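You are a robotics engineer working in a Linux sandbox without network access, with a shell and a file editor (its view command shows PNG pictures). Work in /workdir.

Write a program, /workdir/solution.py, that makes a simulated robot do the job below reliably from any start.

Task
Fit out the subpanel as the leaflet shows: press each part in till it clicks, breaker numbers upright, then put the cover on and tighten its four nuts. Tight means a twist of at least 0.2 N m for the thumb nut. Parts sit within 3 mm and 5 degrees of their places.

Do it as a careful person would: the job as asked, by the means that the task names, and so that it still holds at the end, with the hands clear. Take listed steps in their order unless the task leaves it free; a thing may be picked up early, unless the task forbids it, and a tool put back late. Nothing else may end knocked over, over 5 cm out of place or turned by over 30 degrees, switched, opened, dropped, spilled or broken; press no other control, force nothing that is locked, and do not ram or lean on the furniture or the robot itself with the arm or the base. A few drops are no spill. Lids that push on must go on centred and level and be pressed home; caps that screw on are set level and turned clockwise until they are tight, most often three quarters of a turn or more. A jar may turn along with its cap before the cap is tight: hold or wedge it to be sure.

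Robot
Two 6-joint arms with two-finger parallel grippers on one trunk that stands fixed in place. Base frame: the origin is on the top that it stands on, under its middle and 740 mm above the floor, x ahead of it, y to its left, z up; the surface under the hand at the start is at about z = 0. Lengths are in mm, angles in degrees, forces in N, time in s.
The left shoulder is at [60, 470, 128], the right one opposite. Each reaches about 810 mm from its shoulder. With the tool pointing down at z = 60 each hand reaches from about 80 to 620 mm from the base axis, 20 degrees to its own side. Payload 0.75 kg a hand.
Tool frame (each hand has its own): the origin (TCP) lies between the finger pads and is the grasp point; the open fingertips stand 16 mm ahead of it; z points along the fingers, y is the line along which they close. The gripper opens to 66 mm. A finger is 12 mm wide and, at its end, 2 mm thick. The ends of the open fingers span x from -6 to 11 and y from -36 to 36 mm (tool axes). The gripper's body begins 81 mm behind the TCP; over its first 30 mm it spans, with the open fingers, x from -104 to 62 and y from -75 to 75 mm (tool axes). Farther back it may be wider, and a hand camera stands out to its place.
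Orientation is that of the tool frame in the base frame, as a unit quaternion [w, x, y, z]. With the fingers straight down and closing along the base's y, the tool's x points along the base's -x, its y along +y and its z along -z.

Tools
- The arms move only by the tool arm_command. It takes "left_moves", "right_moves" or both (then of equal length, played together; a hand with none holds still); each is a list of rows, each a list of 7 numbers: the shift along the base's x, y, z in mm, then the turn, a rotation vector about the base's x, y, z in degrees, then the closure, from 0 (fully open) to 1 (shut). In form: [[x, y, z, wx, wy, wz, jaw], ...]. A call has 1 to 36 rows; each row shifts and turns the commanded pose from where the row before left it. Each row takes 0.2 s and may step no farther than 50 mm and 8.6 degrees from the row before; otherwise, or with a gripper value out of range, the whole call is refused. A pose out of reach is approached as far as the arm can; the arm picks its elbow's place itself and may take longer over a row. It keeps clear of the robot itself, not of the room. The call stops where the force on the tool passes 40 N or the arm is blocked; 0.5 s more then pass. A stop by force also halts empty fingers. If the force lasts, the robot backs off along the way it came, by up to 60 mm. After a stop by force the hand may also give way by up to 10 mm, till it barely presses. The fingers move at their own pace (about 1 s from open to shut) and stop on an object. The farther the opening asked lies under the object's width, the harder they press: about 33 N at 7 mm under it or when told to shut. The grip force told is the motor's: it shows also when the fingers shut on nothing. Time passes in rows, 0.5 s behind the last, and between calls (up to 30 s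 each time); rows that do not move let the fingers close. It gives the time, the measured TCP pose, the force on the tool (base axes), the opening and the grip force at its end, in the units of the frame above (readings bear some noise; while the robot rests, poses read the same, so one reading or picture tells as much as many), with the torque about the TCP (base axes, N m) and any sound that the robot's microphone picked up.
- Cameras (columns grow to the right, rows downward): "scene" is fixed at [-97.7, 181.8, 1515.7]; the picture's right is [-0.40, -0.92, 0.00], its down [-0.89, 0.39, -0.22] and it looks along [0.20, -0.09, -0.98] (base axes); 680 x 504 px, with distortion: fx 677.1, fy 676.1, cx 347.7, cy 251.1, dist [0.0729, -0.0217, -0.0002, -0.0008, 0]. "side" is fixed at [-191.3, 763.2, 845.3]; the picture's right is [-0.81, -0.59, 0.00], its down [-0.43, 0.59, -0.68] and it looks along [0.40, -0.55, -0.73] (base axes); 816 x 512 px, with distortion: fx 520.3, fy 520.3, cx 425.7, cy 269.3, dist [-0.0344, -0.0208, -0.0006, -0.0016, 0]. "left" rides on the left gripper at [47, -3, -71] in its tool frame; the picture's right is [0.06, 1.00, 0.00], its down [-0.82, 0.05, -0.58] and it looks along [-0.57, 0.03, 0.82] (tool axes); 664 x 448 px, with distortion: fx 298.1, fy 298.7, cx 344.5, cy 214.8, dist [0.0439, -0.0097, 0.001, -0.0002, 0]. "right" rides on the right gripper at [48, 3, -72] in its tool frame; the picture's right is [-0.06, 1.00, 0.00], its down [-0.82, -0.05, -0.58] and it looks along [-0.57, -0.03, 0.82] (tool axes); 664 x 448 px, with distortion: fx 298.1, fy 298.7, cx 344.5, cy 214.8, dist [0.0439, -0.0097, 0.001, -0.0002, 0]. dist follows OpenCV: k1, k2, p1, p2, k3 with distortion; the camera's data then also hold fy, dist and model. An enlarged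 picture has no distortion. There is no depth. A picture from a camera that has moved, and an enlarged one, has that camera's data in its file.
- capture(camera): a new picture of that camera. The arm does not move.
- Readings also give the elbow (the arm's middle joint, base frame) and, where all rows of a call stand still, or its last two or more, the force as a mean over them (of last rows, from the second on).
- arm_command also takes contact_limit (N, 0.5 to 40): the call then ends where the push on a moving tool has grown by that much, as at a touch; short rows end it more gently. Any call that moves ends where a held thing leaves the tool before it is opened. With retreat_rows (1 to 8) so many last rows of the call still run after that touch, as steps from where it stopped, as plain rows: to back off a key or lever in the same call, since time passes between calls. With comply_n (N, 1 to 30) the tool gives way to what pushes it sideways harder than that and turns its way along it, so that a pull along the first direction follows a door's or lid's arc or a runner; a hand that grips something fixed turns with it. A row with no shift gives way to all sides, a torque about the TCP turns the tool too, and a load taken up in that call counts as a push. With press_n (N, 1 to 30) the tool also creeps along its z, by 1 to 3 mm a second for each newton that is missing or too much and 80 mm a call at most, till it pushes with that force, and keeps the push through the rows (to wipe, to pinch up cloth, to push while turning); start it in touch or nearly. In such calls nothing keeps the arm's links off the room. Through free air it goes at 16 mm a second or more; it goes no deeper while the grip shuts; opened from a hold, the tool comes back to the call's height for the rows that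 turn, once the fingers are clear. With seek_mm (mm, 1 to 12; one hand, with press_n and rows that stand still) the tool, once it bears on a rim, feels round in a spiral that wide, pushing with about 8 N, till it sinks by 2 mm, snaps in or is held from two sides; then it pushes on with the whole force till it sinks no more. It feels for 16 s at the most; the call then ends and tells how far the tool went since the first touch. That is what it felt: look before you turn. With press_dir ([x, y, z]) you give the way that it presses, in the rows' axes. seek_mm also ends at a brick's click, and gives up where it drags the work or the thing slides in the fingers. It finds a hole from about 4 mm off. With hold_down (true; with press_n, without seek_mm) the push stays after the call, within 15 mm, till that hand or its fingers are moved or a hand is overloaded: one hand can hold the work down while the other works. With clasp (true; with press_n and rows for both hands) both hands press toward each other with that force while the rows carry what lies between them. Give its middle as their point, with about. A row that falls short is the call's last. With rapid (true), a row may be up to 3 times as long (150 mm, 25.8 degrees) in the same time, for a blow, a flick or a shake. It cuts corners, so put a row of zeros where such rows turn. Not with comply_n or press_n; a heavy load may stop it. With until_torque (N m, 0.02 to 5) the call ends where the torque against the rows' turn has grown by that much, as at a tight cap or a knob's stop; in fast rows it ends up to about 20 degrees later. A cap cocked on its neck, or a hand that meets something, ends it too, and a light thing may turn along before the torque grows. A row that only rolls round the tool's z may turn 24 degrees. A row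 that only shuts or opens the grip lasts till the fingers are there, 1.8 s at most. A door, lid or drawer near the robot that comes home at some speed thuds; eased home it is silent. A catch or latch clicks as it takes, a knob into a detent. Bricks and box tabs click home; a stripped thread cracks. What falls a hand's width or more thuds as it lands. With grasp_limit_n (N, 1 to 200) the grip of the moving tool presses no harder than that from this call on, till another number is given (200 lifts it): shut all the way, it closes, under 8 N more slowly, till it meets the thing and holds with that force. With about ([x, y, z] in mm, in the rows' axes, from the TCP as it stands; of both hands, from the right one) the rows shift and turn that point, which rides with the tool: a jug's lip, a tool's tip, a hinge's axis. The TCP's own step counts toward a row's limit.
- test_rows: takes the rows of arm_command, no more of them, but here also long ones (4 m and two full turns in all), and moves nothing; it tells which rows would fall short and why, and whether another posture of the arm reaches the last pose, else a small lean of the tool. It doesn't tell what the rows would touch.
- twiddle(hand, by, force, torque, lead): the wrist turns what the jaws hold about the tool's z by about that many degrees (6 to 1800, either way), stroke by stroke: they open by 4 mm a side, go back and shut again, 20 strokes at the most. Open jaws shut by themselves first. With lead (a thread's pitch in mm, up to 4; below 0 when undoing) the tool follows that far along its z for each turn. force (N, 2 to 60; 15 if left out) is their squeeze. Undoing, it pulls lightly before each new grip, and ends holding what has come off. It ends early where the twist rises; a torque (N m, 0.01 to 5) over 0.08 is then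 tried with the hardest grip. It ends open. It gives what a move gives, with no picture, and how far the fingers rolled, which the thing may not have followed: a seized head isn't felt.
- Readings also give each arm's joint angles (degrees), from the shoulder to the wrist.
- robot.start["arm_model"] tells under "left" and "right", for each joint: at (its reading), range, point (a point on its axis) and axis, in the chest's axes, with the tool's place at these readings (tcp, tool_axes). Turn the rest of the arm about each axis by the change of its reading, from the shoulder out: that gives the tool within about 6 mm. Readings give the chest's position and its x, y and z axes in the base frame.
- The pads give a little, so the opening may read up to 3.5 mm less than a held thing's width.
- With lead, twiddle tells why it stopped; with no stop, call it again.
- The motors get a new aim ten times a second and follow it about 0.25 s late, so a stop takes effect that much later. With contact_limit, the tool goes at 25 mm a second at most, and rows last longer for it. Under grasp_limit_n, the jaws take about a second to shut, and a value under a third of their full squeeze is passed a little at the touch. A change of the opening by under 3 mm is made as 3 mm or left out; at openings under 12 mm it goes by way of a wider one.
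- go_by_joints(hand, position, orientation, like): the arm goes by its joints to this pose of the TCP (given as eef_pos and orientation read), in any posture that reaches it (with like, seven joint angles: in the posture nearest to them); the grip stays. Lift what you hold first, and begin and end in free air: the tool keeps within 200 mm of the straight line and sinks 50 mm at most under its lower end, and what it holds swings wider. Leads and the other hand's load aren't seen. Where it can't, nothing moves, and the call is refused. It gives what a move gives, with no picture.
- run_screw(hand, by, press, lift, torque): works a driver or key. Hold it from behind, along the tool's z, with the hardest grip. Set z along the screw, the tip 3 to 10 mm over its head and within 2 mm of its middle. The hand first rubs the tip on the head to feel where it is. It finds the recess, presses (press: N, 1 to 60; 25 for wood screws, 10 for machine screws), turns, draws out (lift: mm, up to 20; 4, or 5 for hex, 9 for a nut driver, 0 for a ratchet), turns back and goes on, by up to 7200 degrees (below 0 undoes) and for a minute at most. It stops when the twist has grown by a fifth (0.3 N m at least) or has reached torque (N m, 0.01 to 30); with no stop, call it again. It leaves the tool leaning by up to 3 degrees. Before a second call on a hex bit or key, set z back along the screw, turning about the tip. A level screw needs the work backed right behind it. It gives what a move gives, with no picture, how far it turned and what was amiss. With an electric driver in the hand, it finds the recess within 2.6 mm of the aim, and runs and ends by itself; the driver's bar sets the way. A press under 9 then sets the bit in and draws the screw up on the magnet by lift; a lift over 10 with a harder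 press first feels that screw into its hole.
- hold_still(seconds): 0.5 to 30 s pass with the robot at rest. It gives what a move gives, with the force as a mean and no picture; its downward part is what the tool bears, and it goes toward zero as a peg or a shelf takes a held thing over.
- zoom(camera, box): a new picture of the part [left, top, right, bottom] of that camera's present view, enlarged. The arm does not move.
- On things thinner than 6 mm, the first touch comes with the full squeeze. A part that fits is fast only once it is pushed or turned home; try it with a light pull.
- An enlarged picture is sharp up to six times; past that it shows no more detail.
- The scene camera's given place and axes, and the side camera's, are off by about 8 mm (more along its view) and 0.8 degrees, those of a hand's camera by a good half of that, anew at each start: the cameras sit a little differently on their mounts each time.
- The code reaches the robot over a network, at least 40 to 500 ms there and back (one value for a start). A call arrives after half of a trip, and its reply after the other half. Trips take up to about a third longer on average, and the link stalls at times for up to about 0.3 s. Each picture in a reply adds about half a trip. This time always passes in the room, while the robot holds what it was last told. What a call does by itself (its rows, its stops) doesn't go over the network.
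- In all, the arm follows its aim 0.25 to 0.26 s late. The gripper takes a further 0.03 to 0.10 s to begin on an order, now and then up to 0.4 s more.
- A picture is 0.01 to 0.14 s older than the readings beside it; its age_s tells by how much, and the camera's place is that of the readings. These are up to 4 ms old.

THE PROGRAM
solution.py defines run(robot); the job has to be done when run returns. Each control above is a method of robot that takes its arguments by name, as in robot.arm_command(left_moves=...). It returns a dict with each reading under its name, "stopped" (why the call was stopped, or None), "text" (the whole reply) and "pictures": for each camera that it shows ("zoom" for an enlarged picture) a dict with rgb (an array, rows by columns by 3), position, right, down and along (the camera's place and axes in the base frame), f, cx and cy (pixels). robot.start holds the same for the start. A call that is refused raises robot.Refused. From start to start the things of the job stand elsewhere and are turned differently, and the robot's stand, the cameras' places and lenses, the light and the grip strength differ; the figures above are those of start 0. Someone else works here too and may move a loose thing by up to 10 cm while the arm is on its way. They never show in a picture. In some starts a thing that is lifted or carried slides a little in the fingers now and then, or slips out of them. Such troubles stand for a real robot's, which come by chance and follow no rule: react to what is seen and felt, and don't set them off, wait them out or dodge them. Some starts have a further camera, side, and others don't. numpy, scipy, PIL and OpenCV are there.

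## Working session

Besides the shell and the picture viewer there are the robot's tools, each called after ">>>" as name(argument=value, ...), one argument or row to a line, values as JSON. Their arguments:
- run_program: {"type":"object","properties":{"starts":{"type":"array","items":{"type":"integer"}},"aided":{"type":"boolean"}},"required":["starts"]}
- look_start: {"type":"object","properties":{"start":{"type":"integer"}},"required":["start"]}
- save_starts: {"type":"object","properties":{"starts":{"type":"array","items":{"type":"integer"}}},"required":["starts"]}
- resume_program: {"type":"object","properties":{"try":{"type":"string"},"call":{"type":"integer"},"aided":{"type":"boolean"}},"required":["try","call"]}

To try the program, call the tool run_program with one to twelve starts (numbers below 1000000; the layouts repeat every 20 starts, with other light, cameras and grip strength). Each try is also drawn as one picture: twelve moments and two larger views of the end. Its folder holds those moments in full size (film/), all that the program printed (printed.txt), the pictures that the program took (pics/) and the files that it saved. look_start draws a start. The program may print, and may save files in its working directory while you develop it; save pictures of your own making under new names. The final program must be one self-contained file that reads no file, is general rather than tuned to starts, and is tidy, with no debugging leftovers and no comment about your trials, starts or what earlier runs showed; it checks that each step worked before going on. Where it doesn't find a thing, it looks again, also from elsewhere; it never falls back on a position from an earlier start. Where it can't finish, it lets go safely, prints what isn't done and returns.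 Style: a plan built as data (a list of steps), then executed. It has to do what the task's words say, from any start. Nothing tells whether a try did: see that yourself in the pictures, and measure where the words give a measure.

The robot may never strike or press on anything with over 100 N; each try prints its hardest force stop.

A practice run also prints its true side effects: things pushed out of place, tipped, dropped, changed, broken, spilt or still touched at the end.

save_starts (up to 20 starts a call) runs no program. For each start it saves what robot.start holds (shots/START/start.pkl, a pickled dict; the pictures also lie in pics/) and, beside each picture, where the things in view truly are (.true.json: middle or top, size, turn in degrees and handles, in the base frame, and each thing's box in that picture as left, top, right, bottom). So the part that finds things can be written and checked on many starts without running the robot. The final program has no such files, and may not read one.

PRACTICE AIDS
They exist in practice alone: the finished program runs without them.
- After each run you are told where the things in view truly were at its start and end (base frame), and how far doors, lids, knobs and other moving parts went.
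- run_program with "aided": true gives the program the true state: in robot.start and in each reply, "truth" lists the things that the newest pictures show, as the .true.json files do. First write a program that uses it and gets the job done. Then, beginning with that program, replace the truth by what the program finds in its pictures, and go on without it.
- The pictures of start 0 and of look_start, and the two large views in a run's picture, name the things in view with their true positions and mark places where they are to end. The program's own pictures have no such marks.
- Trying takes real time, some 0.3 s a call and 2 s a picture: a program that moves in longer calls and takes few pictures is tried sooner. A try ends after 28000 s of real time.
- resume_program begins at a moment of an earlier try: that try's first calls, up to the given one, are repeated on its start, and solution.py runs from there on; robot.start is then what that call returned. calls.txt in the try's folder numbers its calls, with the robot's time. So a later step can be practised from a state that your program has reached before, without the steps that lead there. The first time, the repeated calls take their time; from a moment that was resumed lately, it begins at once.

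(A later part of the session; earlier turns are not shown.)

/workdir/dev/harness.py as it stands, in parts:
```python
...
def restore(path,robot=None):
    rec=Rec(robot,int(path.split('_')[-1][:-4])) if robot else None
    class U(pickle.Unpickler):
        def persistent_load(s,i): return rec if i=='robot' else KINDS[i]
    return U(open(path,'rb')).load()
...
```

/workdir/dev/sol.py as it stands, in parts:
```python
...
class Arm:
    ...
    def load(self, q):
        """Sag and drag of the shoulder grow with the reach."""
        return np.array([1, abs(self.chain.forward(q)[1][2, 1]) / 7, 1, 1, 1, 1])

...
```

```bash
cd /workdir && sed -n 490,560p runs/029_start39/log.txt | cut -c1-230; echo; sed -n 100,145p runs/029_start39/log.txt | cut -c1-230
```

```text
#702 lower 4 [-0.25  0.79  7.97  0.04  0.11 -0.2 ] [-0.55  0.14  6.09]
#703 lower 6 [-0.24  0.86  7.98 -0.09  0.02 -0.2 ] [ 1.84 -2.19  8.92]
#704 lower 8 [-0.25  0.76  7.98 -0.28 -0.16 -0.22] [ 1.89 -2.23  8.95]
#707 pull -0.0 [ 1.43 -1.95 -3.08]
#708 spins 0 60
#711 nut 0.83 [-0.21  0.05  6.18] hand [ 0.04 -0.74  9.88]
#711 settle left [-0.02  0.73 -3.72  0.28  0.23  0.31]
#712 settle left [ 0.05 -0.07  1.49 -0.14 -0.07  0.25]
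#714 stroke 0 6.18 59.96 None [0.14, -0.08, 0.07] 23.5
#716 settle left [-0.49  0.09 -1.75  0.16  0.03  0.17]
#718 stroke 1 5.97 59.89 None [0.04, -0.1, 0.04] 25.0
#720 settle left [ 0.46  0.34 -0.53  0.01 -0.12 -0.05]
#722 stroke 2 5.76 59.87 None [-0.06, -0.09, 0.08] 25.0
#724 settle left [-0.63  1.18 -0.55  0.1  -0.16 -0.21]
#726 stroke 3 5.55 59.91 None [0.04, 0.07, 0.04] 23.5
#729 nut 0.84 [-0.    0.14  5.5 ] hand [ 0.48 -0.81  5.51]
#729 settle left [-0.48  0.81 -0.01  0.06  0.01 -0.01]
#731 stroke 4 5.5 59.93 None [-0.02, 0.08, 0.07] 25.0
#733 settle left [-0.79  0.37 -0.4  -0.03  0.01  0.07]
#735 stroke 5 5.29 60.22 None [-0.04, -0.03, 0.07] 25.0
#737 settle left [-0.53  0.54 -0.41  0.01 -0.06  0.29]
#739 stroke 6 5.08 60.03 None [-0.06, -0.07, 0.06] 23.5
#741 settle left [-0.14  1.34  0.28 -0.08 -0.17 -0.06]
#743 stroke 7 4.87 59.95 None [0.14, 0.0, 0.06] 25.0
#746 nut 0.78 [-0.05  0.31  4.84] hand [ 0.16 -0.71  4.76]
#746 settle left [-0.17  0.72  0.09 -0.15 -0.18  0.1 ]
#748 stroke 8 4.84 60.08 None [-0.03, -0.04, 0.09] 24.8
#750 settle left [-1.24  0.4  -0.45 -0.1  -0.1  -0.19]
#752 stroke 9 4.63 60.09 None [-0.11, -0.09, 0.06] 23.5
#754 settle left [-0.94  1.51  0.33 -0.1  -0.08  0.09]
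#756 stroke 10 4.43 59.92 None [-0.01, -0.09, 0.05] 25.0
#758 settle left [-1.66  1.41  0.02 -0.15 -0.05 -0.11]
#760 stroke 11 4.22 59.98 None [-0.03, 0.01, 0.03] 25.0
#763 nut 0.77 [-0.17  0.2   3.74] hand [ 1.45 -1.39  3.93]
#763 settle left [-1.45  1.42 -0.18 -0.22 -0.09  0.28]
#765 stroke 12 3.74 60.0 None [-0.06, -0.23, 0.05] 23.5
#767 settle left [-1.42  0.3  -0.45 -0.15 -0.12  0.19]
#769 stroke 13 3.53 59.94 None [-0.02, -0.08, 0.06] 25.0
#771 settle left [-1.64  1.83 -0.68  0.02  0.05  0.18]
#773 stroke 14 3.32 60.08 None [0.17, 0.0, 0.03] 25.0
#775 settle left [-1.86  1.21 -0.87 -0.5  -0.05 -0.1 ]
#777 stroke 15 3.12 60.3 None [0.07, -0.28, 0.11] 23.5
#780 nut 0.83 [-0.14  0.25  3.09] hand [ 1.5  -2.19  3.18]
#780 settle left [-1.5   2.19 -0.09 -0.04 -0.09  0.1 ]
#781 settle left [ 3.13 -4.33  2.8  -1.98 -1.52 -0.52]
#782 settle left [ -3.5    4.24 -24.2    0.87   0.84  -0.6 ]
#783 FAILED thumb nut 2 the fingers missed the thumb nut
#786 checkpoint failed
#786 spins 0 60
#787 settle left [-1.64  2.93 -1.29  0.89  0.99  0.12]
#788 settle left [ 6.8  -6.92  2.3  -1.74 -1.45 -0.02]
#789 settle left [ -3.67   2.74 -25.72   1.78   2.04  -0.35]
#790 nut 0.69 [-0.26  0.28  3.93] hand [ 3.86 -2.91 53.55]
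#791 settle left [-0.59  0.92  5.09 -0.4  -0.6  -0.24]
#792 settle left [ -2.57   3.04 -17.     0.57   0.03  -0.23]
#793 settle left [ -0.84   0.53 -17.25  -0.08  -0.4   -0.28]
#794 FAILED thumb nut 2 the fingers missed the thumb nut
#797 checkpoint failed
#797 spins 0 60
#798 settle left [0.57 3.   0.82 0.65 0.48 0.12]
#799 settle left [ 6.3  -8.71  9.9  -2.77 -1.35 -0.05]
#800 settle left [ -2.85   3.49 -28.95   1.97   2.32  -0.23]
#801 nut 0.74 [-0.33  0.36  4.09] hand [ 2.96 -3.59 56.74]
#802 settle left [-1.94  2.22 -0.1   0.22 -0.12 -0.25]
#803 settle left [ 3.88 -5.72  6.95 -2.23 -1.96 -0.39]
#804 settle left [ -3.57   3.62 -23.57   0.91   0.38  -0.52]
#805 FAILED thumb nut 2 the fingers missed the thumb nut
#808 checkpoint failed
#808 spins 0 60
#809 settle left [-1.95  0.99 -1.67  0.85  0.7  -0.04]
#810 nut 0.84 [-0.15  0.17  3.77] hand [ 1.86 -0.87 29.24]

#133 route neutral bar right False tilt 0.26 0.09 0.44 [ 177.9  -288.12  -69.96] [140.  52. -90.]
#135 reset [-0.16 -0.17  0.09 -0.02 -0.28 -0.27] [ 0.87  2.42  1.23  0.39 -0.24 -0.26]
#136 spot neutral bar 0.73 0.95 [ 0.2  -1.27  0.53  0.   -0.03  0.33]
#137 settle right [-0.13  0.53  1.49 -0.21  0.16  0.31]
#138 settle right [-0.17 -0.71  0.22  0.2  -0.12 -0.26]
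#139 gripped neutral bar 8.8 [-0.4   0.76  0.5   0.11  0.14 -0.28]
#140 standing 0.59 [ 0.15 -0.3   0.   -0.   -0.   -0.32] [-0.02  0.03  0.84  0.32  0.55 -0.27]
#142 hold neutral bar 0.54 1.01 [-0.19 -0.2   0.45 -1.04 -0.05  0.36]
#144 put [139.38  52.96   0.14   0.31   0.23 -90.27] 0.06 [ 0.  -2.2  5.8]
#147 route neutral bar left True tilt 0.26 0.46 0.2 [139.49  52.88 -90.26] [417.11 235.31 179.82]
#150 reset [ 0.2  -0.36 -0.15 -0.04 -0.04  0.19] [ 1.59 -1.72  5.55 -0.84 -0.22  0.09]
#151 spot neutral bar 0.73 0.96 [ 0.99 -1.01  0.38  0.01  0.02  1.52]
#152 settle left [-0.31 -0.21 -1.05 -0.01  0.05 -0.04]
#153 settle left [-0.55 -0.32  0.33  0.08  0.09 -0.08]
#154 gripped neutral bar 0.0 [-0.15  0.73  1.62 -0.09 -0.02 -0.07]
#154 FAILED neutral bar the fingers missed the neutral bar
#157 checkpoint failed
#173 lost ['neutral bar']
#173 lead neutral bar 0.43 [179.3  100.59   8.13]
#179 inspect neutral bar 3 [(0.67, 2), (0.64, 2), (0.41, 2), (0.66, 2), (0.67, 2), (0.38, 1), (0.33, 1), (0.39, 2), (0.39, 1), (0.39, 1), (0.65, 2), (0.35, 2)]
#179 found [178.27  99.83   4.44] [ 0.02 -0.05 -1.  ] [-0.04  1.   -0.05] False
#179 righting neutral bar left [(np.float64(3.7), 2, 18.2, array([175., 101.,  20.]), array([ 0.52, -0.03, -0.85])), (np.float64(0.9), 1, 18.2, array([125., 172.,  36.]), array([ 0.74, -0.  , -0.67]))]
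#181 reset [ 0.28 -0.43  0.2  -0.55 -0.3   0.53] [-0.   -1.64  4.91 -0.51  0.39  0.18]
#182 spot neutral bar 0.6 0.9 [-0.79  0.23  0.34  0.02 -0.01 -0.28]
#184 settle left [ 0.88  0.18  0.82 -0.05  0.07 -0.1 ]
#185 settle left [-0.27  0.59 -1.12 -0.06  0.04 -0.16]
#186 gripped neutral bar 17.0 [ 0.23 -0.11  0.09  0.07 -0.03  0.2 ]
#187 standing 0.37 [0. 0. 0. 0. 0. 0.] [0. 0. 0. 0. 0. 0.]
#189 hold neutral bar 0.5 1.93 [-0.02  1.72 -0.06  1.38 -0.29 -0.1 ]
#191 put [128.18 171.93  32.47 -78.11  77.76 -63.3 ] -0.1 [-1.5  1.8  8.9]
#200 inspect neutral bar 3 [(0.21, 1), (0.21, 1), (0.48, 1), (-0.09, 0), (-0.21, 2)]
#200 found [125.75 170.95  30.75] [-1.   -0.01 -0.01] [ 0.01 -1.    0.  ] False
#200 righting neutral bar left [(np.float64(1.3), 1, 18.2, array([120., 171.,  37.]), array([ 0.65,  0.01, -0.76])), (np.float64(1.8), 0, 18.2, array([92., 70., 21.]), array([-0.  , -0.69, -0.72]))]
#202 reset [ 0.34 -0.27  0.03 -0.19 -0.05  0.26] [ 1.19 -2.08  2.76 -0.53  0.28  0.14]
#203 spot neutral bar 0.59 0.93 [-1.44 -0.39  0.18 -0.03  0.04 -0.17]
#205 settle left [-0.   -0.71 -0.55  0.17  0.05 -0.18]
#206 settle left [-0.83  0.16 -0.27  0.17  0.04 -0.03]
#207 gripped neutral bar 16.8 [ 0.49 -1.02  0.9   0.15  0.03 -0.14]
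#208 standing 0.52 [ 0.03 -0.   -0.6  -0.    0.23  0.  ] [ 0.01 -0.7   0.76 -2.28  0.01  0.18]
#210 hold neutral bar 0.59 1.13 [-0.18  0.23 -0.26  1.36  0.75 -0.1 ]
#212 put [93.46 64.07  3.97  5.63 -0.76 -0.33] 0.92 [0.1 0.7 4.9]
#216 >> arm_command None ["left hand out of reach, approached as far as the arm can: row 2 (row 2: the arm can't take that pose from this posture; short by 17.0 mm and 3.0 degrees)"]
#216 FAILED neutral bar left hand out of reach, approached as far as the arm can: row 2 (row 2: the arm can't take that pose from this posture; short by 17.0 mm and 3.0 degrees)
#219 >> arm_command None ["left hand out of reach, approached as far as the arm can: row 2 (row 2: the arm can't take that pose from this posture; short by 11.0 mm and 1.0 degrees)"]
#220 reset [ 0.06 -1.15 -1.07  1.03 -0.08 -1.02] [ 1.66  2.8  -7.8   1.08 -0.54  0.06]
#220 checkpoint failed
```

```bash
cd /workdir && sed -n 124,142p runs/029_start31/log.txt | cut -c1-230; echo; sed -n 60,80p runs/029_start37/log.txt | cut -c1-230; echo; cat dev/aims.py; python dev/aims.py runs/029_start39 left 770 794
```

```text
#164 lower 4 [-0.43 -1.13 -0.23 -0.1   0.15  0.09] [ 0.67 -0.57  5.72]
#165 >> arm_command None ['heard: snap']
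#165 press 19 1.0 -1.9 [ 0.85 -0.69 19.42] True
#168 checkpoint ground bar
#168 route ground bar right True tilt 0.26 0.16 1.79 [ 334.21 -363.87 -114.  ] [364.78  15.34   0.99]
#171 reset [ 0.11 -0.28 -0.01 -0.04 -0.11  0.18] [ 2.2  -0.07  3.53  0.31 -0.52 -0.  ]
#172 spot ground bar 0.95 0.6 [-2.18 -0.46 -0.49 -0.07 -0.02  0.08]
#173 settle right [ 0.37  0.24 -0.33 -0.13 -0.14  0.03]
#174 settle right [-0.5   0.13 -0.72 -0.01 -0.19  0.02]
#175 gripped ground bar 0.0 [ 0.21 -0.7   1.09  0.11  0.09 -0.01]
#175 FAILED ground bar the fingers missed the ground bar
#178 checkpoint failed
#193 lost ['ground bar']
#193 lead ground bar 0.41 [ 395.84 -370.53    6.94]
#199 inspect ground bar 3 [(0.66, 0), (-0.12, 1), (0.66, 0), (-0.11, 1), (0.67, 0), (-0.12, 1), (0.67, 0), (0.17, 0), (-0.42, 1), (-0.41, 1), (-0.44, 1), (-0.26, 1)]
#199 found [ 390.59 -369.87   12.44] [0.01 0.01 1.  ] [ 0.4   0.92 -0.01] True
#199 route ground bar right True tilt 0.26 0.13 1.79 [ 390.64 -369.84 -113.64] [364.78  15.34   0.99]
#201 reset [ 0.16 -0.37  0.02  0.   -0.24  0.13] [ 2.35  0.    4.11  0.24 -0.59  0.07]
#202 spot ground bar 0.88 0.61 [ 0.92 -0.64 -0.25  0.01 -0.05  0.07]

#83 >> arm_command None ['heard: snap']
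#83 press 28 0.99 -3.04 [ 0.68 -2.63 26.17] True
#86 checkpoint bushing 2
#86 route bushing right True tilt 0.26 0.0 5.7 [ 499.78 -230.77  -61.74] [203.9  100.73  90.04]
#89 reset [ 0.14 -0.89  0.01 -0.02 -0.25  0.08] [ 1.52  0.17  1.76  0.09 -0.11 -0.12]
#90 spot bushing 0.95 0.94 [ 0.58 -0.89  0.09  0.    0.03  0.  ]
#91 settle right [-0.72 -0.88 -0.58  0.11 -0.14  0.06]
#92 settle right [ 0.3  -0.27 -0.02  0.12 -0.17  0.08]
#93 gripped bushing 0.0 [ 0.23 -0.11  0.38  0.19  0.26 -0.  ]
#93 FAILED bushing 2 the fingers missed the bushing
#96 checkpoint failed
#111 lost ['bushing']
#111 lead bushing 0.55 [ 588.85 -276.88    7.34]
#117 inspect bushing 3 [(0.94, 0), (0.94, 0), (0.95, 0), (0.94, 0), (0.65, 2), (0.94, 0), (0.49, 0), (0.49, 2), (0.45, 2), (0.48, 2), (0.45, 2)]
#117 found [ 589.42 -277.21    9.11] [ 0.04 -0.01  1.  ] [ 0.96  0.27 -0.04] True
#117 route bushing right True tilt 0.26 0.08 5.7 [ 400.18 -118.78  -73.14] [203.9  100.73  90.04]
#119 reset [ 0.1  -0.8   0.02 -0.21 -0.2   0.4 ] [ 1.    1.34  5.62  0.66 -0.38  0.36]
#120 spot bushing 0.98 0.91 [ 0.1  -0.71 -0.03 -0.01  0.02  0.  ]
#121 settle right [-0.04  0.25 -1.54 -0.08  0.15  0.06]
#122 settle right [-0.05  0.19  0.23  0.1   0.01 -0.26]
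#123 gripped bushing 30.7 [ 0.78 -0.62  1.12  0.16  0.3  -0.22]

"""prints commanded vs measured joints for calls a..b of a run"""
from harness import *
from sol import *
import glob
d,side,a,b=sys.argv[1],sys.argv[2],int(sys.argv[3]),int(sys.argv[4])
cks=sorted(int(f.split('_')[-1][:-4]) for f in glob.glob(d+'/ck_*.pkl')); c=max(k for k in cks if k<a)
job,_=restore(f'{d}/ck_{c}.pkl'); arm=[x for x in job.arms if x.side==side][0]; aim=arm.chain.forward(arm.aim)[0]; qa=arm.aim
print('leads',arm.leads.T)
f=open(d+'/replies.pkl','rb')
while True:
    try: n,k,args,r=pickle.load(f)
    except EOFError: break
    if n<=c: continue
    if n>b: break
    if k=='go_by_joints' and args['hand']==side:
        w,x,y,z=args['orientation']; aim=pose(args['position'],Rotation.from_quat((x,y,z,w)).as_matrix())
    elif k=='arm_command' and side+'_moves' in args:
        for row in args[side+'_moves']: aim=pose(aim[:3,3]+row[:3],turn(row[3:6])@aim[:3,:3])
    else: continue
    arm.read(r); qa=arm.chain.solve(aim,arm.q)
    if n>=a: print(n,len(args.get(side+'_moves',[])),'q',arm.q,'lead',qa-arm.q,'gap',gap(arm.chain.forward(arm.q)[0],aim)[:3],'span',round(arm.chain.span(arm.chain.forward(arm.q)[0]),1),round(arm.chain.span(aim),1),r['stopped'] or '')
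leads [[ 0.12 -0.67 -0.6   0.12  0.    0.16]
 [ 0.4   0.68  0.5   0.2   0.14  0.38]]
770 1 q [ 48.2   53.72  29.57   4.09  90.61 -28.99] lead [-0.24 -2.39  2.08  0.18 -1.41 -0.25] gap [ 1.55  1.14 13.83] span 598.2 596.3 
771 10 q [50.98 53.   30.48 -3.9  89.98 33.2 ] lead [ 0.5  -1.75  1.34 -0.39 -0.91  0.85] gap [-2.88 -2.63 11.18] span 597.4 596.1 
772 1 q [50.93 53.08 30.21 -4.06 90.43 33.66] lead [ 0.55 -1.83  1.61 -0.22 -1.37  0.39] gap [-3.21 -4.01 10.59] span 597.6 596.1 
773 10 q [ 48.27  53.93  28.6    4.35  91.64 -28.89] lead [-0.31 -2.6   3.11 -0.08 -2.4  -0.31] gap [ 3.19  1.7  10.62] span 599.0 596.3 
774 1 q [ 48.19  54.12  28.2    4.31  91.78 -28.98] lead [-0.23 -2.79  3.51 -0.05 -2.54 -0.22] gap [ 2.11  1.47 10.4 ] span 599.3 596.3 
775 10 q [51.03 53.87 28.78 -4.18 91.29 33.4 ] lead [ 0.46 -2.62  3.1  -0.1  -2.18  0.71] gap [-3.35 -2.87 10.87] span 598.8 596.1 
776 1 q [51.01 53.9  28.72 -4.31 91.43 33.49] lead [ 0.48 -2.66  3.16  0.03 -2.32  0.62] gap [-3.65 -3.56 10.87] span 598.9 596.1 
777 10 q [ 48.34  53.74  29.09   4.24  91.13 -29.1 ] lead [-0.38 -2.42  2.67  0.08 -1.93 -0.12] gap [ 3.01  2.2  10.97] span 598.6 596.2 
778 1 q [ 48.21  54.04  28.22   4.3   91.76 -29.13] lead [-0.26 -2.72  3.55  0.02 -2.57 -0.09] gap [2.09 1.53 9.47] span 599.3 596.2 
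779 10 q [50.98 53.44 29.72 -3.8  90.41 33.23] lead [ 0.5  -2.19  2.21 -0.4  -1.34  0.86] gap [-3.26 -1.98 11.08] span 598.0 596.0 
781 2 q [51.01 53.93 29.22 -4.   92.9  33.7 ] lead [ 0.47 -2.69  2.71 -0.2  -1.47  0.39] gap [-3.98 -1.66 13.23] span 598.4 596.0 
782 3 q [51.06 54.89 22.42 -4.1  95.04 33.65] lead [ 0.42 -3.65  5.23 -0.1  -3.21  0.44] gap [-3.72 -1.68 10.27] span 603.0 599.7 
783 1 q [51.08 55.34 21.58 -4.12 95.52 33.69] lead [ 0.39 -4.09  6.08 -0.08 -3.69  0.4 ] gap [-3.72 -1.4  10.48] span 603.4 599.7 
784 5 q [51.1  57.79 16.01 -4.1  98.52 33.7 ] lead [ 0.08 -3.66  4.98 -0.21 -2.78  0.23] gap [-0.41  0.55 12.13] span 605.4 603.7 
785 1 q [51.1  57.8  15.98 -4.1  98.56 33.7 ] lead [ 0.08 -3.67  5.   -0.21 -2.82  0.23] gap [-0.39  0.43 12.12] span 605.4 603.7 
786 6 q [51.07 46.27 27.93 -4.5  89.86 34.78] lead [ 0.22 -3.57  2.63 -0.15 -1.71  0.42] gap [-3.42  1.42 23.2 ] span 599.5 597.3 
787 4 q [51.13 52.93 25.87 -4.11 93.4  33.11] lead [-0.02 -2.9   3.7   0.12 -2.16  0.08] gap [-1.15  1.13 10.34] span 601.0 598.2 
788 2 q [51.08 52.96 26.2  -3.89 96.62 33.02] lead [ 0.03 -2.93  3.37 -0.1  -1.82  0.17] gap [-1.12  1.6  12.13] span 600.7 598.2 
789 3 q [51.09 55.34 16.49 -4.48 99.03 33.01] lead [ 0.02 -5.32  8.34  0.04 -4.76  0.18] gap [-1.39  1.38 11.37] span 605.3 601.7 
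791 10 q [50.93 53.56 30.31 -3.69 90.35 33.57] lead [-0.23 -2.25  2.34 -0.09 -1.38 -0.22] gap [ 1.58  2.41 10.83] span 597.5 595.3 
792 2 q [50.88 54.81 23.73 -3.58 94.53 33.23] lead [-0.18 -3.5   4.49 -0.2  -2.58  0.12] gap [ 0.93  2.91 12.48] span 602.3 599.3 
793 3 q [50.88 54.78 23.68 -3.67 95.38 33.22] lead [-0.18 -3.46  3.08 -0.11 -2.07  0.13] gap [ 1.81  1.48 19.75] span 602.3 600.3 
794 1 q [50.86 54.74 23.71 -3.84 94.89 33.17] lead [-0.16 -3.43  3.04  0.06 -1.58  0.18] gap [ 0.11  2.19 19.33] span 602.3 600.3 
```

```bash
cd /workdir && python - <<'E'
import pickle
def show(d,a,b):
    f=open(d+'/replies.pkl','rb')
    while True:
        try: n,k,args,r=pickle.load(f)
        except EOFError: break
        if a<=n<=b:
            s='left' if 'left_moves' in args or args.get('hand')=='left' or args.get('camera')=='left' else 'right'
            print(n,k,s,r['time_s'],r[s+'_eef_pos'],r[s+'_grip_width'],r[s+'_grip_force'],r[s+'_force'],r['stopped'],[l for l in r['text'].split('\n') if l.startswith('heard')], len(args.get(s+'_moves',[])))
show('runs/029_start39',149,157);print();show('runs/029_start31',170,178);print();show('runs/029_start37',88,96)
E
cat runs/029_start39/printed.txt | tail -20; ls runs/029_start39/pics | tail -5
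```

```text
149 arm_command left 327.2 [143.5, 55.0, 128.2] 66.0 0.0 [1.0, -0.4, 0.8] None [] 16
150 go_by_joints left 328.3 [143.3, 52.7, 120.8] 66.0 0.0 [0.1, -0.5, 0.9] None [] 0
neutral bar: the fingers missed the neutral bar
neutral bar: left hand out of reach, approached as far as the arm can: row 2 (row 2: the arm can't take that pose from this posture; short by 17.0 mm and 3.0 degrees)
thumb nut 2: the fingers missed the thumb nut
thumb nut 2: the fingers missed the thumb nut
thumb nut 2: the fingers missed the thumb nut
thumb nut 2: the fingers missed the thumb nut
thumb nut 2: the fingers missed the thumb nut
GAVE UP thumb nut 2
857_left.png
866_left.json
866_left.png
875_left.json
875_left.pngTraceback (most recent call last):
  File "<stdin>", line 10, in <module>
  File "<stdin>", line 9, in show
KeyError: 'time_s'
```

```bash
cd /workdir && python dev/aims.py runs/029_start39 left 690 770 | cut -c1-190 | awk 'NR<22 || NR%4==0'; grep -n "route thumb" runs/029_start39/log.txt
cat > dev/calls.py <<'E'
import pickle,sys
def show(d,a,b):
    f=open(d+'/replies.pkl','rb')
    while True:
        try: n,k,args,r=pickle.load(f)
        except EOFError: break
        if a<=n<=b:
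            if 'time_s' not in r: print(n,k,args); continue
            s='left' if 'left_moves' in args or args.get('hand')=='left' or args.get('camera')=='left' else 'right'
            print(n,k,s,r['time_s'],r[s+'_eef_pos'],r[s+'_grip_width'],r[s+'_grip_force'],r[s+'_force'],r['stopped'],[l for l in r['text'].split('\n') if l.startswith('heard')], len(args.get(s+'_moves',[])))
show(sys.argv[1],int(sys.argv[2]),int(sys.argv[3]))
E
python dev/calls.py runs/029_start39 149 157;python dev/calls.py runs/029_start31 170 178;python dev/calls.py runs/029_start37 88 96
```

```text
leads [[ 0.12 -0.67 -0.6   0.12  0.    0.16]
 [ 0.4   0.68  0.5   0.2   0.14  0.38]]
690 5 q [49.95 49.8  35.92 -0.93 86.41  7.49] lead [ 0.1   0.37 -0.67  0.02  0.9   0.03] gap [-1.68  0.24 -0.43] span 591.9 592.6 
691 5 q [49.96 49.44 36.61 -0.92 85.86  7.5 ] lead [ 0.11  0.47 -0.21 -0.01  0.72 -0.01] gap [-2.14  0.92 -4.01] span 591.1 591.3 
692 8 q [49.96 49.46 36.51 -0.95 86.03  7.49] lead [ 0.11 -1.8  -0.5  -0.02 -0.22 -0.  ] gap [ 0.96 -2.78 21.66] span 591.2 591.8 
693 6 q [ 48.63  50.79  33.52   3.42  88.63 -23.62] lead [-0.43 -0.25 -1.7   0.37  0.22 -0.56] gap [ 5.23 -1.02 12.17] span 594.5 596.2 
694 8 q [ 48.54  50.51  32.95   3.41  88.75 -23.71] lead [ 0.19 -2.62 -0.55 -0.01 -0.2   0.08] gap [ 0.01 -3.03 30.48] span 595.1 595.6 
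695 4 q [ 48.56  50.1   30.28   3.35  90.76 -23.51] lead [ 0.18 -2.36 -0.48  0.06 -0.34  0.24] gap [-0.37 -2.67 27.53] span 597.6 598.0 
696 5 q [49.85 50.54 31.79 -0.1  90.13  2.41] lead [ 0.37 -0.91 -0.37 -0.17 -0.46  0.36] gap [-0.73 -4.14 11.81] span 596.2 596.5 
698 3 q [49.85 51.09 30.82 -0.38 89.84  2.79] lead [-0.41 -1.04 -0.29  0.15 -0.6  -0.01] gap [ 4.83  0.22 12.88] span 597.1 597.3 
699 1 q [49.76 51.06 32.52 -0.25 88.55  2.7 ] lead [-0.32 -0.6  -1.28  0.01  0.69 -0.5 ] gap [ 3.42  1.15 13.27] span 595.5 596.7 
700 1 q [49.72 51.24 31.59 -0.19 89.63  3.07] lead [-0.29 -0.78 -0.91 -0.04 -0.12  0.17] gap [ 4.39 -0.3  13.41] span 596.4 597.2 
701 5 q [49.66 50.46 34.6  -0.01 87.41  2.22] lead [-0.22 -1.92 -0.42 -0.05 -0.22 -0.2 ] gap [ 3.51 -0.3  22.54] span 593.4 593.8 
702 7 q [49.66 50.36 34.81 -0.01 87.24  2.22] lead [ 0.03 -0.21 -0.01 -0.05  0.15 -0.13] gap [-0.33  0.23  2.22] span 593.1 593.1 
703 5 q [49.65 50.06 35.38  0.   86.81  2.21] lead [ 0.04  0.23 -0.23 -0.06  0.49 -0.13] gap [-0.84  0.71 -1.29] span 592.5 592.8 
704 5 q [49.66 49.64 36.21 -0.01 86.14  2.2 ] lead [ 0.01  0.61 -0.34 -0.03  0.79 -0.12] gap [-1.34  1.5  -4.78] span 591.6 592.0 
705 7 q [49.66 49.47 36.54 -0.01 85.87  2.2 ] lead [ 0.03 -1.25 -0.93 -0.05  0.12 -0.13] gap [ 1.72 -2.15 18.33] span 591.2 592.3 
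706 6 q [ 48.28  51.67  32.33   4.19  89.25 -28.89] lead [-0.37 -0.47 -1.58  0.23  0.42 -0.53] gap [ 4.48 -0.34 13.67] span 595.7 597.2 
707 7 q [ 48.25  51.68  32.33   4.28  89.25 -28.9 ] lead [ 0.06 -2.27 -1.12 -0.11 -0.2  -0.12] gap [ 2.65 -3.31 30.08] span 595.7 596.8 
708 6 q [ 48.28  51.67  32.33   4.19  89.25 -28.89] lead [-0.01 -1.42 -0.6   0.04 -0.15 -0.14] gap [ 1.69 -2.03 18.23] span 595.7 596.3 
709 1 q [ 48.28  51.66  32.33   4.11  89.25 -28.89] lead [-0.   -1.41 -0.6   0.12 -0.15 -0.14] gap [ 1.48 -2.21 18.13] span 595.7 596.3 
713 1 q [50.97 52.1  32.11 -3.97 89.51 33.28] lead [ 0.42 -0.95  0.38 -0.09 -0.63  0.34] gap [-2.18 -3.84  8.02] span 595.9 595.5 
717 1 q [50.96 51.9  31.89 -3.9  89.69 33.41] lead [ 0.43 -0.65 -0.82 -0.17 -0.22  0.32] gap [-0.9  -5.11 11.48] span 596.1 596.8 
721 1 q [51.   52.07 31.8  -3.95 89.83 33.53] lead [ 0.42 -0.75 -0.67 -0.17 -0.4   0.28] gap [-0.67 -5.25 11.82] span 596.2 596.8 
725 1 q [51.01 52.95 30.19 -4.21 90.62 33.72] lead [ 0.41 -1.63  1.    0.06 -1.24  0.07] gap [-2.03 -4.53 11.82] span 597.6 596.7 
730 1 q [50.97 52.31 31.44 -3.99 89.85 33.52] lead [ 0.46 -0.99 -0.19 -0.21 -0.49  0.22] gap [-1.44 -4.7  11.61] span 596.5 596.7 
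734 1 q [50.94 52.38 31.4  -3.98 89.7  33.61] lead [ 0.49 -1.06 -0.13 -0.24 -0.32  0.13] gap [-2.06 -4.29 11.95] span 596.5 596.7 
738 1 q [51.03 52.55 31.09 -4.18 90.12 33.28] lead [ 0.41 -1.23  0.23 -0.04 -0.77  0.5 ] gap [-1.57 -4.6  11.77] span 596.8 596.6 
742 1 q [50.99 52.77 30.73 -4.06 90.46 33.62] lead [ 0.45 -1.44  0.65 -0.18 -1.14  0.25] gap [-1.44 -4.76 11.85] span 597.1 596.6 
747 1 q [50.89 52.79 30.82 -4.11 89.83 33.49] lead [ 0.54 -1.48  0.62 -0.15 -0.55  0.36] gap [-3.39 -3.91 12.14] span 597.1 596.5 
751 1 q [51.   52.97 30.32 -4.21 90.43 33.61] lead [ 0.44 -1.66  1.13 -0.08 -1.17  0.26] gap [-2.27 -3.97 11.42] span 597.5 596.5 
755 1 q [50.97 53.05 30.3  -4.12 90.43 33.4 ] lead [ 0.48 -1.74  1.21 -0.17 -1.22  0.45] gap [-2.41 -4.1  11.86] span 597.5 596.4 
759 1 q [50.94 53.39 29.69 -4.08 90.79 33.52] lead [ 0.5  -2.09  1.88 -0.21 -1.59  0.35] gap [-2.74 -3.79 11.92] span 598.1 596.4 
764 1 q [50.93 53.51 29.44 -4.08 90.94 33.52] lead [ 0.52 -2.22  2.19 -0.19 -1.75  0.33] gap [-3.03 -3.72 11.58] span 598.3 596.3 
768 1 q [50.91 53.19 30.12 -3.99 90.52 33.2 ] lead [ 0.55 -1.93  1.64 -0.29 -1.41  0.76] gap [-2.93 -3.92 11.54] span 597.7 596.2 
407:#584 route thumb nut left True tilt 0.26 0.75 1.89 [612.41 453.62 -92.57] [ 237.07  283.77 -135.18]
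470:#674 route thumb nut left True tilt 8.0 0.77 4.61 [ 547.72  444.51 -100.26] [ 444.22   15.12 -135.18]
149 arm_command left 327.2 [143.5, 55.0, 128.2] 66.0 0.0 [1.0, -0.4, 0.8] None [] 16
150 go_by_joints left 328.3 [143.3, 52.7, 120.8] 66.0 0.0 [0.1, -0.5, 0.9] None [] 0
151 capture {'camera': 'left'}
152 arm_command left 330.2 [143.1, 53.5, 59.3] 26.0 0.0 [0.2, -0.8, 1.2] None [] 3
153 arm_command left 331.8 [143.4, 53.5, 33.9] 26.0 0.2 [1.2, 0.1, 1.6] None [] 4
154 arm_command left 333.2 [143.0, 53.9, 32.6] 0.0 26.0 [0.2, 1.2, 1.1] None [] 1
155 arm_command left 335.0 [142.9, 54.3, 32.5] 0.0 25.5 [0.2, 0.1, -0.6] None [] 5
156 arm_command left 336.2 [142.9, 54.2, 32.6] 10.0 0.0 [0.6, 1.3, 0.2] None [] 1
157 arm_command left 339.1 [143.2, 53.5, 181.7] 10.0 0.1 [0.5, -0.6, -0.5] None [] 10
170 arm_command right 336.4 [330.9, -363.0, 132.1] 66.1 0.1 [-1.1, -1.3, 0.9] None [] 7
171 go_by_joints right 337.3 [332.3, -362.3, 120.6] 66.1 0.0 [0.4, -0.7, 0.1] None [] 0
172 capture {'camera': 'right'}
173 arm_command right 338.9 [328.8, -364.4, 60.2] 25.9 0.0 [-0.1, -0.7, 0.7] None [] 3
174 arm_command right 340.4 [330.2, -365.2, 36.5] 25.9 0.1 [0.0, 0.0, 1.3] None [] 4
175 arm_command right 341.7 [329.2, -365.7, 34.6] 0.0 26.0 [0.5, -0.2, 0.3] None [] 1
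176 arm_command right 343.4 [329.4, -365.6, 34.5] 0.0 25.9 [-0.2, 0.5, 1.2] None [] 5
177 arm_command right 344.4 [330.0, -365.5, 34.7] 10.1 0.1 [0.7, -0.1, -0.1] None [] 1
178 arm_command right 347.1 [326.3, -363.1, 186.1] 10.1 0.0 [0.5, -1.5, -1.3] None [] 10
88 arm_command right 201.2 [507.1, -226.8, 127.3] 65.9 0.0 [0.4, 0.3, 0.2] None [] 12
89 go_by_joints right 202.2 [506.5, -227.4, 117.5] 65.9 0.0 [0.9, 0.9, 1.0] None [] 0
90 capture {'camera': 'right'}
91 arm_command right 203.9 [506.4, -227.8, 54.9] 48.0 0.0 [0.7, 0.5, 1.2] None [] 3
92 arm_command right 205.4 [505.4, -228.5, 30.4] 48.0 0.1 [0.6, 1.1, 1.2] None [] 4
93 arm_command right 206.9 [505.5, -229.0, 30.0] 0.0 25.8 [-0.1, -0.3, 1.4] None [] 1
94 arm_command right 208.6 [504.4, -229.3, 29.6] 0.0 26.1 [-0.8, 0.0, -0.5] None [] 5
95 arm_command right 209.7 [505.7, -228.7, 29.6] 9.9 0.1 [1.6, 0.4, 1.1] None [] 1
96 arm_command right 212.5 [504.1, -229.1, 179.6] 9.9 0.0 [-2.2, -0.8, -1.6] None [] 10
```

```bash
cd /workdir && python dev/aims.py runs/029_start39 left 208 221 | cut -c1-190; sed -n 452,475p runs/029_start38/log.txt | cut -c1-250;  python dev/aims.py runs/029_start38 left 655 672 | cut -c1-190; python - <<'E'
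import sys; sys.path.insert(0,'dev')
from harness import *
job,_=restore('runs/029_start39/ck_220.pkl'); print(job.arms[0].chain.range)
E
```

```text
leads [[ 0.06 -0.74 -0.51 -0.1  -0.11  0.14]
 [ 0.33  0.53  0.48  0.12  0.11  0.32]]
209 19 q [ 83.13   4.48 138.41 -35.39  -7.4   32.02] lead [-0.36 -0.32 -0.1  -1.07 -0.23  1.53] gap [ 1.86 -1.24  3.08] span 269.5 270.0 
211 3 q [ 82.86   6.7  138.64 -26.8   -9.38  23.3 ] lead [-0.45 -0.05  0.02 -0.55 -0.8   0.61] gap [ 1.8  -1.44  1.93] span 268.4 268.3 
212 4 q [ 82.78   8.23 138.87 -21.8  -11.69  18.4 ] lead [-0.39  0.2   0.07 -1.26 -0.35  1.13] gap [ 1.44  0.41 -1.13] span 267.3 267.0 
213 6 q [ 82.71   8.15 138.86 -21.69 -11.56  18.01] lead [ 0.   -0.69 -0.46 -0.61 -0.24  0.32] gap [-0.12 -4.87  7.83] span 267.4 269.6 
214 1 q [ 82.7    8.15 138.86 -22.5  -11.58  18.1 ] lead [ 0.01 -0.69 -0.47  0.18 -0.22  0.24] gap [ 0.39 -4.96  7.92] span 267.4 269.6 
215 5 q [ 82.45   0.12 139.15 -32.09  -8.22  27.2 ] lead [-0.26 -1.38  0.18 -0.52 -0.51  0.3 ] gap [ 0.84 -1.06  9.75] span 266.0 265.2 
216 23 q [ 82.46  -6.23 138.44 -38.19  -3.98  32.61] lead [ -11.06   34.1   -65.51 -127.75  -89.14   14.9 ] gap [ 50.05 -31.65  15.87] span 269.4 520.2 
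217 5 q [ 82.47  -6.24 138.32 -39.08  -3.97  33.12] lead [ -11.08   34.12  -65.39 -126.86  -89.16   14.39] gap [ 50.24 -31.06  15.08] span 269.9 520.2 
218 1 q [ 82.45  -6.27 138.3  -40.    -4.    34.11] lead [ -11.05   34.14  -65.38 -125.94  -89.12   13.41] gap [ 50.33 -30.99  14.86] span 270.0 520.2 
219 7 q [ 82.54  -8.13 136.97 -39.5   -1.22  32.8 ] lead [ -11.13   34.12  -77.64 -125.43 -106.09   18.1 ] gap [ 42.86 -27.96  85.13] span 276.3 553.3 
220 0 q [ 82.37 -15.47 130.77  10.69  15.08 -16.71] lead [ 0.07 -1.15 -1.07  1.02 -0.08 -1.01] gap [-0.81 -3.88 16.47] span 305.0 309.9 
221 18 q [ -6.13 -16.09  97.18  -0.47  99.21  -3.39] lead [-0.41 -0.25 -1.02 -0.04  0.13  0.25] gap [1.26 2.24 6.47] span 443.3 446.9 
#631 standing 0.76 [-0.13 -0.65 -0.   -0.   -0.    0.  ] [-0.03 -0.33  0.15 -1.73 -0.26  0.  ]
#632 >> arm_command stopped in row 8 (left hand): the held thing left the tool; the commanded pose is now the measured one ['stopped in row 8 (left hand): the held thing left the tool; the commanded pose is now the measured one']
#632 FAILED thumb nut 3 the left hand lost what it held
#636 reset [ 0.08 -1.12 -0.94  0.24  0.25 -0.08] [-0.08  0.69 -2.19  0.13  0.16 -0.02]
#636 checkpoint failed
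#651 lost ['thumb nut']
#651 lead thumb nut 0.92 [467.52 368.78   4.56]
#657 inspect thumb nut 3 [(0.49, 1), (0.82, 1), (0.83, 1), (0.4, 1), (0.43, 1), (0.48, 1), (0.43, 1), (0.55, 1), (0.48, 2), (0.4, 0), (0.35, 0), (0.47, 1)]
#657 found [467.79 367.8   10.58] [-0.91 -0.42 -0.  ] [ 0.42 -0.9  -0.15] False
#657 righting thumb nut left [(np.float64(2.8), 1, 25.6, array([456., 363.,  17.]), array([ 0.62,  0.2 , -0.76])), (np.float64(1.4), 0, 25.6, array([434., 472.,  20.]), array([ 0.77,  0.  , -0.64]))]
#660 reset [ 0.03 -0.1  -0.02 -0.58 -0.12  0.72] [ 1.8  -2.28  4.98 -0.72 -0.42 -0.06]
#661 spot thumb nut 0.83 0.91 [ 0.33 -0.56  0.27  0.01 -0.01  0.03]
#663 settle left [-1.    0.4   0.01  0.25  0.04  0.14]
#664 settle left [ 0.11  0.1  -0.51  0.37 -0.12 -0.13]
#665 gripped thumb nut 23.7 [-0.46  0.8  -0.71 -0.16 -0.15  0.14]
#666 standing 0.65 [0. 0. 0. 0. 0. 0.] [-0.84  3.19  0.14 -0.95 -0.2   0.05]
#667 >> arm_command None ["left hand out of reach, approached as far as the arm can: row 17 (row 17: the arm can't take that pose from this posture; short by 13.0 mm and 7.0 degrees)"]
#667 FAILED thumb nut 3 left hand out of reach, approached as far as the arm can: row 17 (row 17: the arm can't take that pose from this posture; short by 13.0 mm and 7.0 degrees)
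#670 reset [ 0.08 -0.48 -0.6  -0.74 -0.44  0.74] [-1.48 -0.02  1.56 -0.11  0.09  0.02]
#672 hold thumb nut 0.76 0.71 [-0.01  0.22 -0.6   0.37  0.08 -0.01]
#674 put [434.07 396.91  10.95  38.77  93.14  80.34] -1.83 [0.6 0.3 0. ]
#680 checkpoint failed
#680 righting thumb nut left [(np.float64(1.2), 1, 25.6, array([452., 407.,  19.]), array([-0.56, -0.32, -0.77])), (np.float64(1.4), 0, 25.6, array([434., 472.,  20.]), array([ 0.77,  0.  , -0.64]))]
#682 reset [-0.06 -0.99  0.07 -0.01 -0.   -0.24] [ 1.29 -0.89  4.92  0.12 -0.72  0.08]
leads [[ 0.03 -0.91 -0.66  0.17  0.08 -0.15]
 [ 0.24  0.56  0.49  0.15  0.12  0.4 ]]
656 17 q [ 17.71  16.16  86.64   1.01  75.28 126.68] lead [ 0.27 -0.54 -0.79 -0.06 -0.11  0.3 ] gap [ 3.12 -2.97  8.34] span 479.4 481.9 
658 36 q [ 38.41 -13.43 124.25 -42.21  49.79 -87.59] lead [ 0.11 -0.03 -0.25 -0.21 -0.12 -0.33] gap [ 1.12 -1.49  2.2 ] span 334.5 335.6 
659 3 q [ 38.54  -6.69 131.9  -52.09  40.29 -73.49] lead [-0.   -0.04 -0.2  -0.42 -0.31  0.29] gap [ 1.86 -1.56  2.  ] span 300.0 300.9 
660 0 q [ 38.52  -4.82 132.55 -55.08  38.11 -70.  ] lead [ 0.03 -0.1  -0.02 -0.58 -0.12  0.72] gap [ 1.07 -0.52  1.5 ] span 297.0 297.1 
662 6 q [ 28.88   7.58 127.39 -63.99  29.1  -66.78] lead [-0.11 -0.36 -0.66 -0.05 -0.16 -0.21] gap [ 4.44 -1.98  6.11] span 320.4 323.4 
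663 2 q [ 28.61   9.74 127.64 -69.    27.6  -61.6 ] lead [-0.15 -0.35 -0.11 -0.05  0.17  0.23] gap [1.4  1.01 3.22] span 319.3 319.8 
664 5 q [ 28.65  13.42 128.56 -76.5   26.38 -52.61] lead [ 0.46 -0.32 -0.13 -0.33  0.26  0.21] gap [ 0.79 -3.13  3.42] span 315.2 315.8 
665 1 q [ 28.87  13.49 128.59 -76.79  26.51 -52.58] lead [ 0.24 -0.39 -0.16 -0.04  0.13  0.19] gap [ 1.18 -2.15  3.69] span 315.0 315.8 
667 26 q [  3.65   0.67 135.85 -11.5    0.17 -36.5 ] lead [ -3.44   0.8   11.34  12.28 -21.91  40.04] gap [-22.73  25.5  -14.08] span 281.7 227.3 
668 5 q [  3.63   0.66 135.91 -11.5    0.07 -36.5 ] lead [ -3.42   0.81  11.28  12.28 -21.81  40.05] gap [-22.62  25.41 -14.07] span 281.4 227.3 
669 5 q [  3.54  -3.79 134.28  -3.68   5.99 -44.17] lead [ -3.37  -1.21  11.57   5.22 -20.95  46.89] gap [-20.19  24.01  -9.33] span 289.0 233.9 
670 0 q [  3.59  -3.77 134.27  -1.58   6.18 -46.38] lead [ 0.07 -0.48 -0.6  -0.66 -0.44  0.65] gap [ 4.87 -0.64  8.35] span 289.1 291.8 
671 18 q [ 0.55 38.94 77.82 19.62 96.75 30.  ] lead [-0.07 -0.48 -0.78  0.17  0.23  0.26] gap [ 4.19 -0.1   6.25] span 506.4 508.7 
[[-175.  175.]
 [-104.   70.]
 [   2.  178.]
 [-175.  175.]
 [-105.  126.]
 [-175.  175.]]
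```

```bash
cd /workdir && sed -n 425,500p runs/029_start37/log.txt | cut -c1-200
```

```text
#589 settle left [-0.77  0.26  0.58 -0.2   0.02  0.12]
#591 stroke 2 5.79 110.5 None [0.13, -0.17, 0.1] 23.7
#593 settle left [-0.8   0.   -0.03 -0.09 -0.08 -0.14]
#595 stroke 3 5.41 110.17 None [-0.08, -0.24, 0.06] 25.3
#598 nut 0.81 [-0.36  0.14  5.01] hand [-0.05 -2.62  4.05]
#598 settle left [ 0.07  2.62  0.95 -0.06  0.16 -0.05]
#599 settle left [ -0.79   3.12 -10.99   0.43   0.56  -0.51]
#600 settle left [-0.71  1.66 -9.23  0.09  0.35 -1.52]
#602 stroke 4 5.01 110.12 None [0.11, -0.03, 0.04] 23.4
#604 settle left [-0.68  1.31 -0.4  -0.21  0.03  0.06]
#606 stroke 5 4.63 110.45 None [0.22, 0.05, 0.03] 25.3
#609 nut 0.8 [-0.24  0.09  4.44] hand [ 0.65 -2.22  4.78]
#609 settle left [-0.64  2.22 -0.34 -0.09  0.1  -0.18]
#610 settle left [ 2.16 -2.47  2.12 -1.34 -0.7  -0.63]
#611 settle left [ 0.17  1.45 -1.69 -0.04 -0.06 -1.08]
#613 stroke 6 4.44 110.28 None [-0.03, -0.14, 0.07] 23.4
#615 settle left [-0.02  1.63 -0.45 -0.12 -0.17  0.01]
#617 stroke 7 4.06 110.54 None [-0.1, -0.19, 0.06] 25.3
#620 nut 0.77 [-0.3   0.14  3.44] hand [-0.23 -1.19  4.76]
#620 settle left [ 0.2   1.2  -1.31 -0.12 -0.27 -0.01]
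#622 stroke 8 3.44 110.16 None [-0.03, -0.29, 0.09] 23.7
#624 settle left [-1.31  1.16 -0.46 -0.37 -0.18 -0.13]
#626 stroke 9 3.05 110.59 None [0.0, -0.22, 0.09] 25.3
#629 nut 0.74 [-0.34 -0.05  2.51] hand [ 0.4  -1.31  3.37]
#629 settle left [-0.41  1.33 -0.86 -0.28 -0.02 -0.06]
#631 stroke 10 2.51 110.36 None [0.15, -0.23, 0.05] 23.7
#633 settle left [-0.91  1.91 -0.88 -0.07 -0.18 -0.17]
#635 stroke 11 2.13 110.38 None [0.13, 0.06, 0.07] 25.3
#638 nut 0.81 [-0.34 -0.07  2.06] hand [ 0.7  -3.07  2.77]
#638 settle left [-0.72  3.08 -0.69  0.   -0.16  0.02]
#639 settle left [ 3.57 -5.63  0.38 -2.48 -1.53 -1.25]
#640 settle left [ 6.43 -7.02  1.5  -3.12 -1.79 -1.55]
#641 FAILED thumb nut 2 the fingers missed the thumb nut
#642 >> arm_command stopped in row 3 (left hand): the held thing left the tool; the commanded pose is now the measured one ['stopped in row 3 (left hand): the held thing left the tool; the commanded p
#645 reset [-0.01 -0.85 -2.43 -0.15  1.04 -0.12] [-0.92  1.57 -3.09 -9.06 -5.56  0.01]
#645 checkpoint failed
#645 spins 0 110
#646 settle left [-0.28 -1.32 -5.05  1.63  0.91  0.07]
#647 settle left [ 1.11 -3.32  0.32  0.23  0.26  1.88]
#648 settle left [-0.33 -0.43  1.06  0.88  0.68  2.19]
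#649 nut 0.14 [-0.17 -0.08  4.59] hand [ 0.48  0.33 26.09]
#649 FAILED thumb nut 2 the thumb nut is not on its stud
#652 checkpoint failed
#652 spins 0 110
#653 settle left [ 1.34 -0.78 -1.3   1.02  0.83 -0.15]
#654 nut 0.18 [-0.12 -0.18  4.58] hand [-2.22  1.08 27.52]
#654 FAILED thumb nut 2 the thumb nut is not on its stud
#657 checkpoint failed
#657 spins 0 110
#658 settle left [-0.58  0.59 -1.06  1.42  0.95 -0.11]
#659 nut 0.8 [-0.53  0.12  1.69] hand [ 0.5  -0.44 29.02]
#660 settle left [ 0.29 -0.81  6.44 -0.   -0.2  -0.13]
#661 settle left [ 0.33 -0.87  6.43 -0.12 -0.26 -0.22]
#662 settle left [ 0.43 -1.26  5.93 -0.37 -0.48 -0.44]
#664 stroke 0 1.69 110.24 None [-0.12, -0.22, 0.07] 25.3
#666 settle left [-0.09 -0.53  1.28 -0.07 -0.14  0.09]
#668 stroke 1 1.31 110.14 None [-0.2, -0.21, 0.05] 23.4
#671 nut 0.78 [-0.57  0.    1.12] hand [ 0.55 -0.19  0.55]
#671 settle left [-0.53  0.2   0.56 -0.22  0.14 -0.16]
#673 stroke 2 1.12 109.99 None [-0.04, -0.08, 0.07] 25.3
#675 settle left [-0.63  0.81 -0.88 -0.   -0.02  0.07]
#677 stroke 3 0.74 110.13 None [-0.17, -0.08, 0.05] 23.7
#680 nut 0.74 [-0.39  0.03  0.2 ] hand [ 0.62 -0.9   0.44]
#680 settle left [-0.62  0.92 -0.24 -0.19  0.05 -0.02]
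#682 stroke 4 0.2 110.19 None [0.08, -0.1, 0.05] 25.3
#684 settle left [ 0.44  0.54  0.46  0.09 -0.03 -0.14]
#686 stroke 5 0.0 110.57 None [-0.16, -0.28, 0.04] 23.7
#689 nut 0.73 [-0.6  -0.07 -0.75] hand [ 0.54 -0.2   0.2 ]
#689 settle left [-0.55  0.22 -0.94 -0.24 -0.08 -0.13]
#691 >> arm_command stopped in row 15 (left hand): the torque grew by the amount asked; the commanded pose is now the measured one ['stopped in row 15 (left hand): the torque grew by the amount asked;
#691 stroke 6 -0.75 105.09 stopped in row 15 (left hand): the torque grew by the amount asked; the commanded pose is now the measured one [0.21, 0.17, -0.3] 23.4
#694 reset [ 0.02 -1.69 -0.83  0.18 -0.01 -0.45] [ 0.23  0.95 -3.2   0.53  0.13  0.45]
#695 settle left [ 2.28 -1.14 -0.18  0.86  0.38  0.06]
#696 settle left [-1.13  1.14 -1.88  1.22  1.19 -0.08]
#697 nut 0.69 [-0.43 -0.06 -0.83] hand [ 1.09 -1.3  29.69]
#698 settle left [ 0.15 -0.21  4.01 -0.31 -0.3  -0.05]
```

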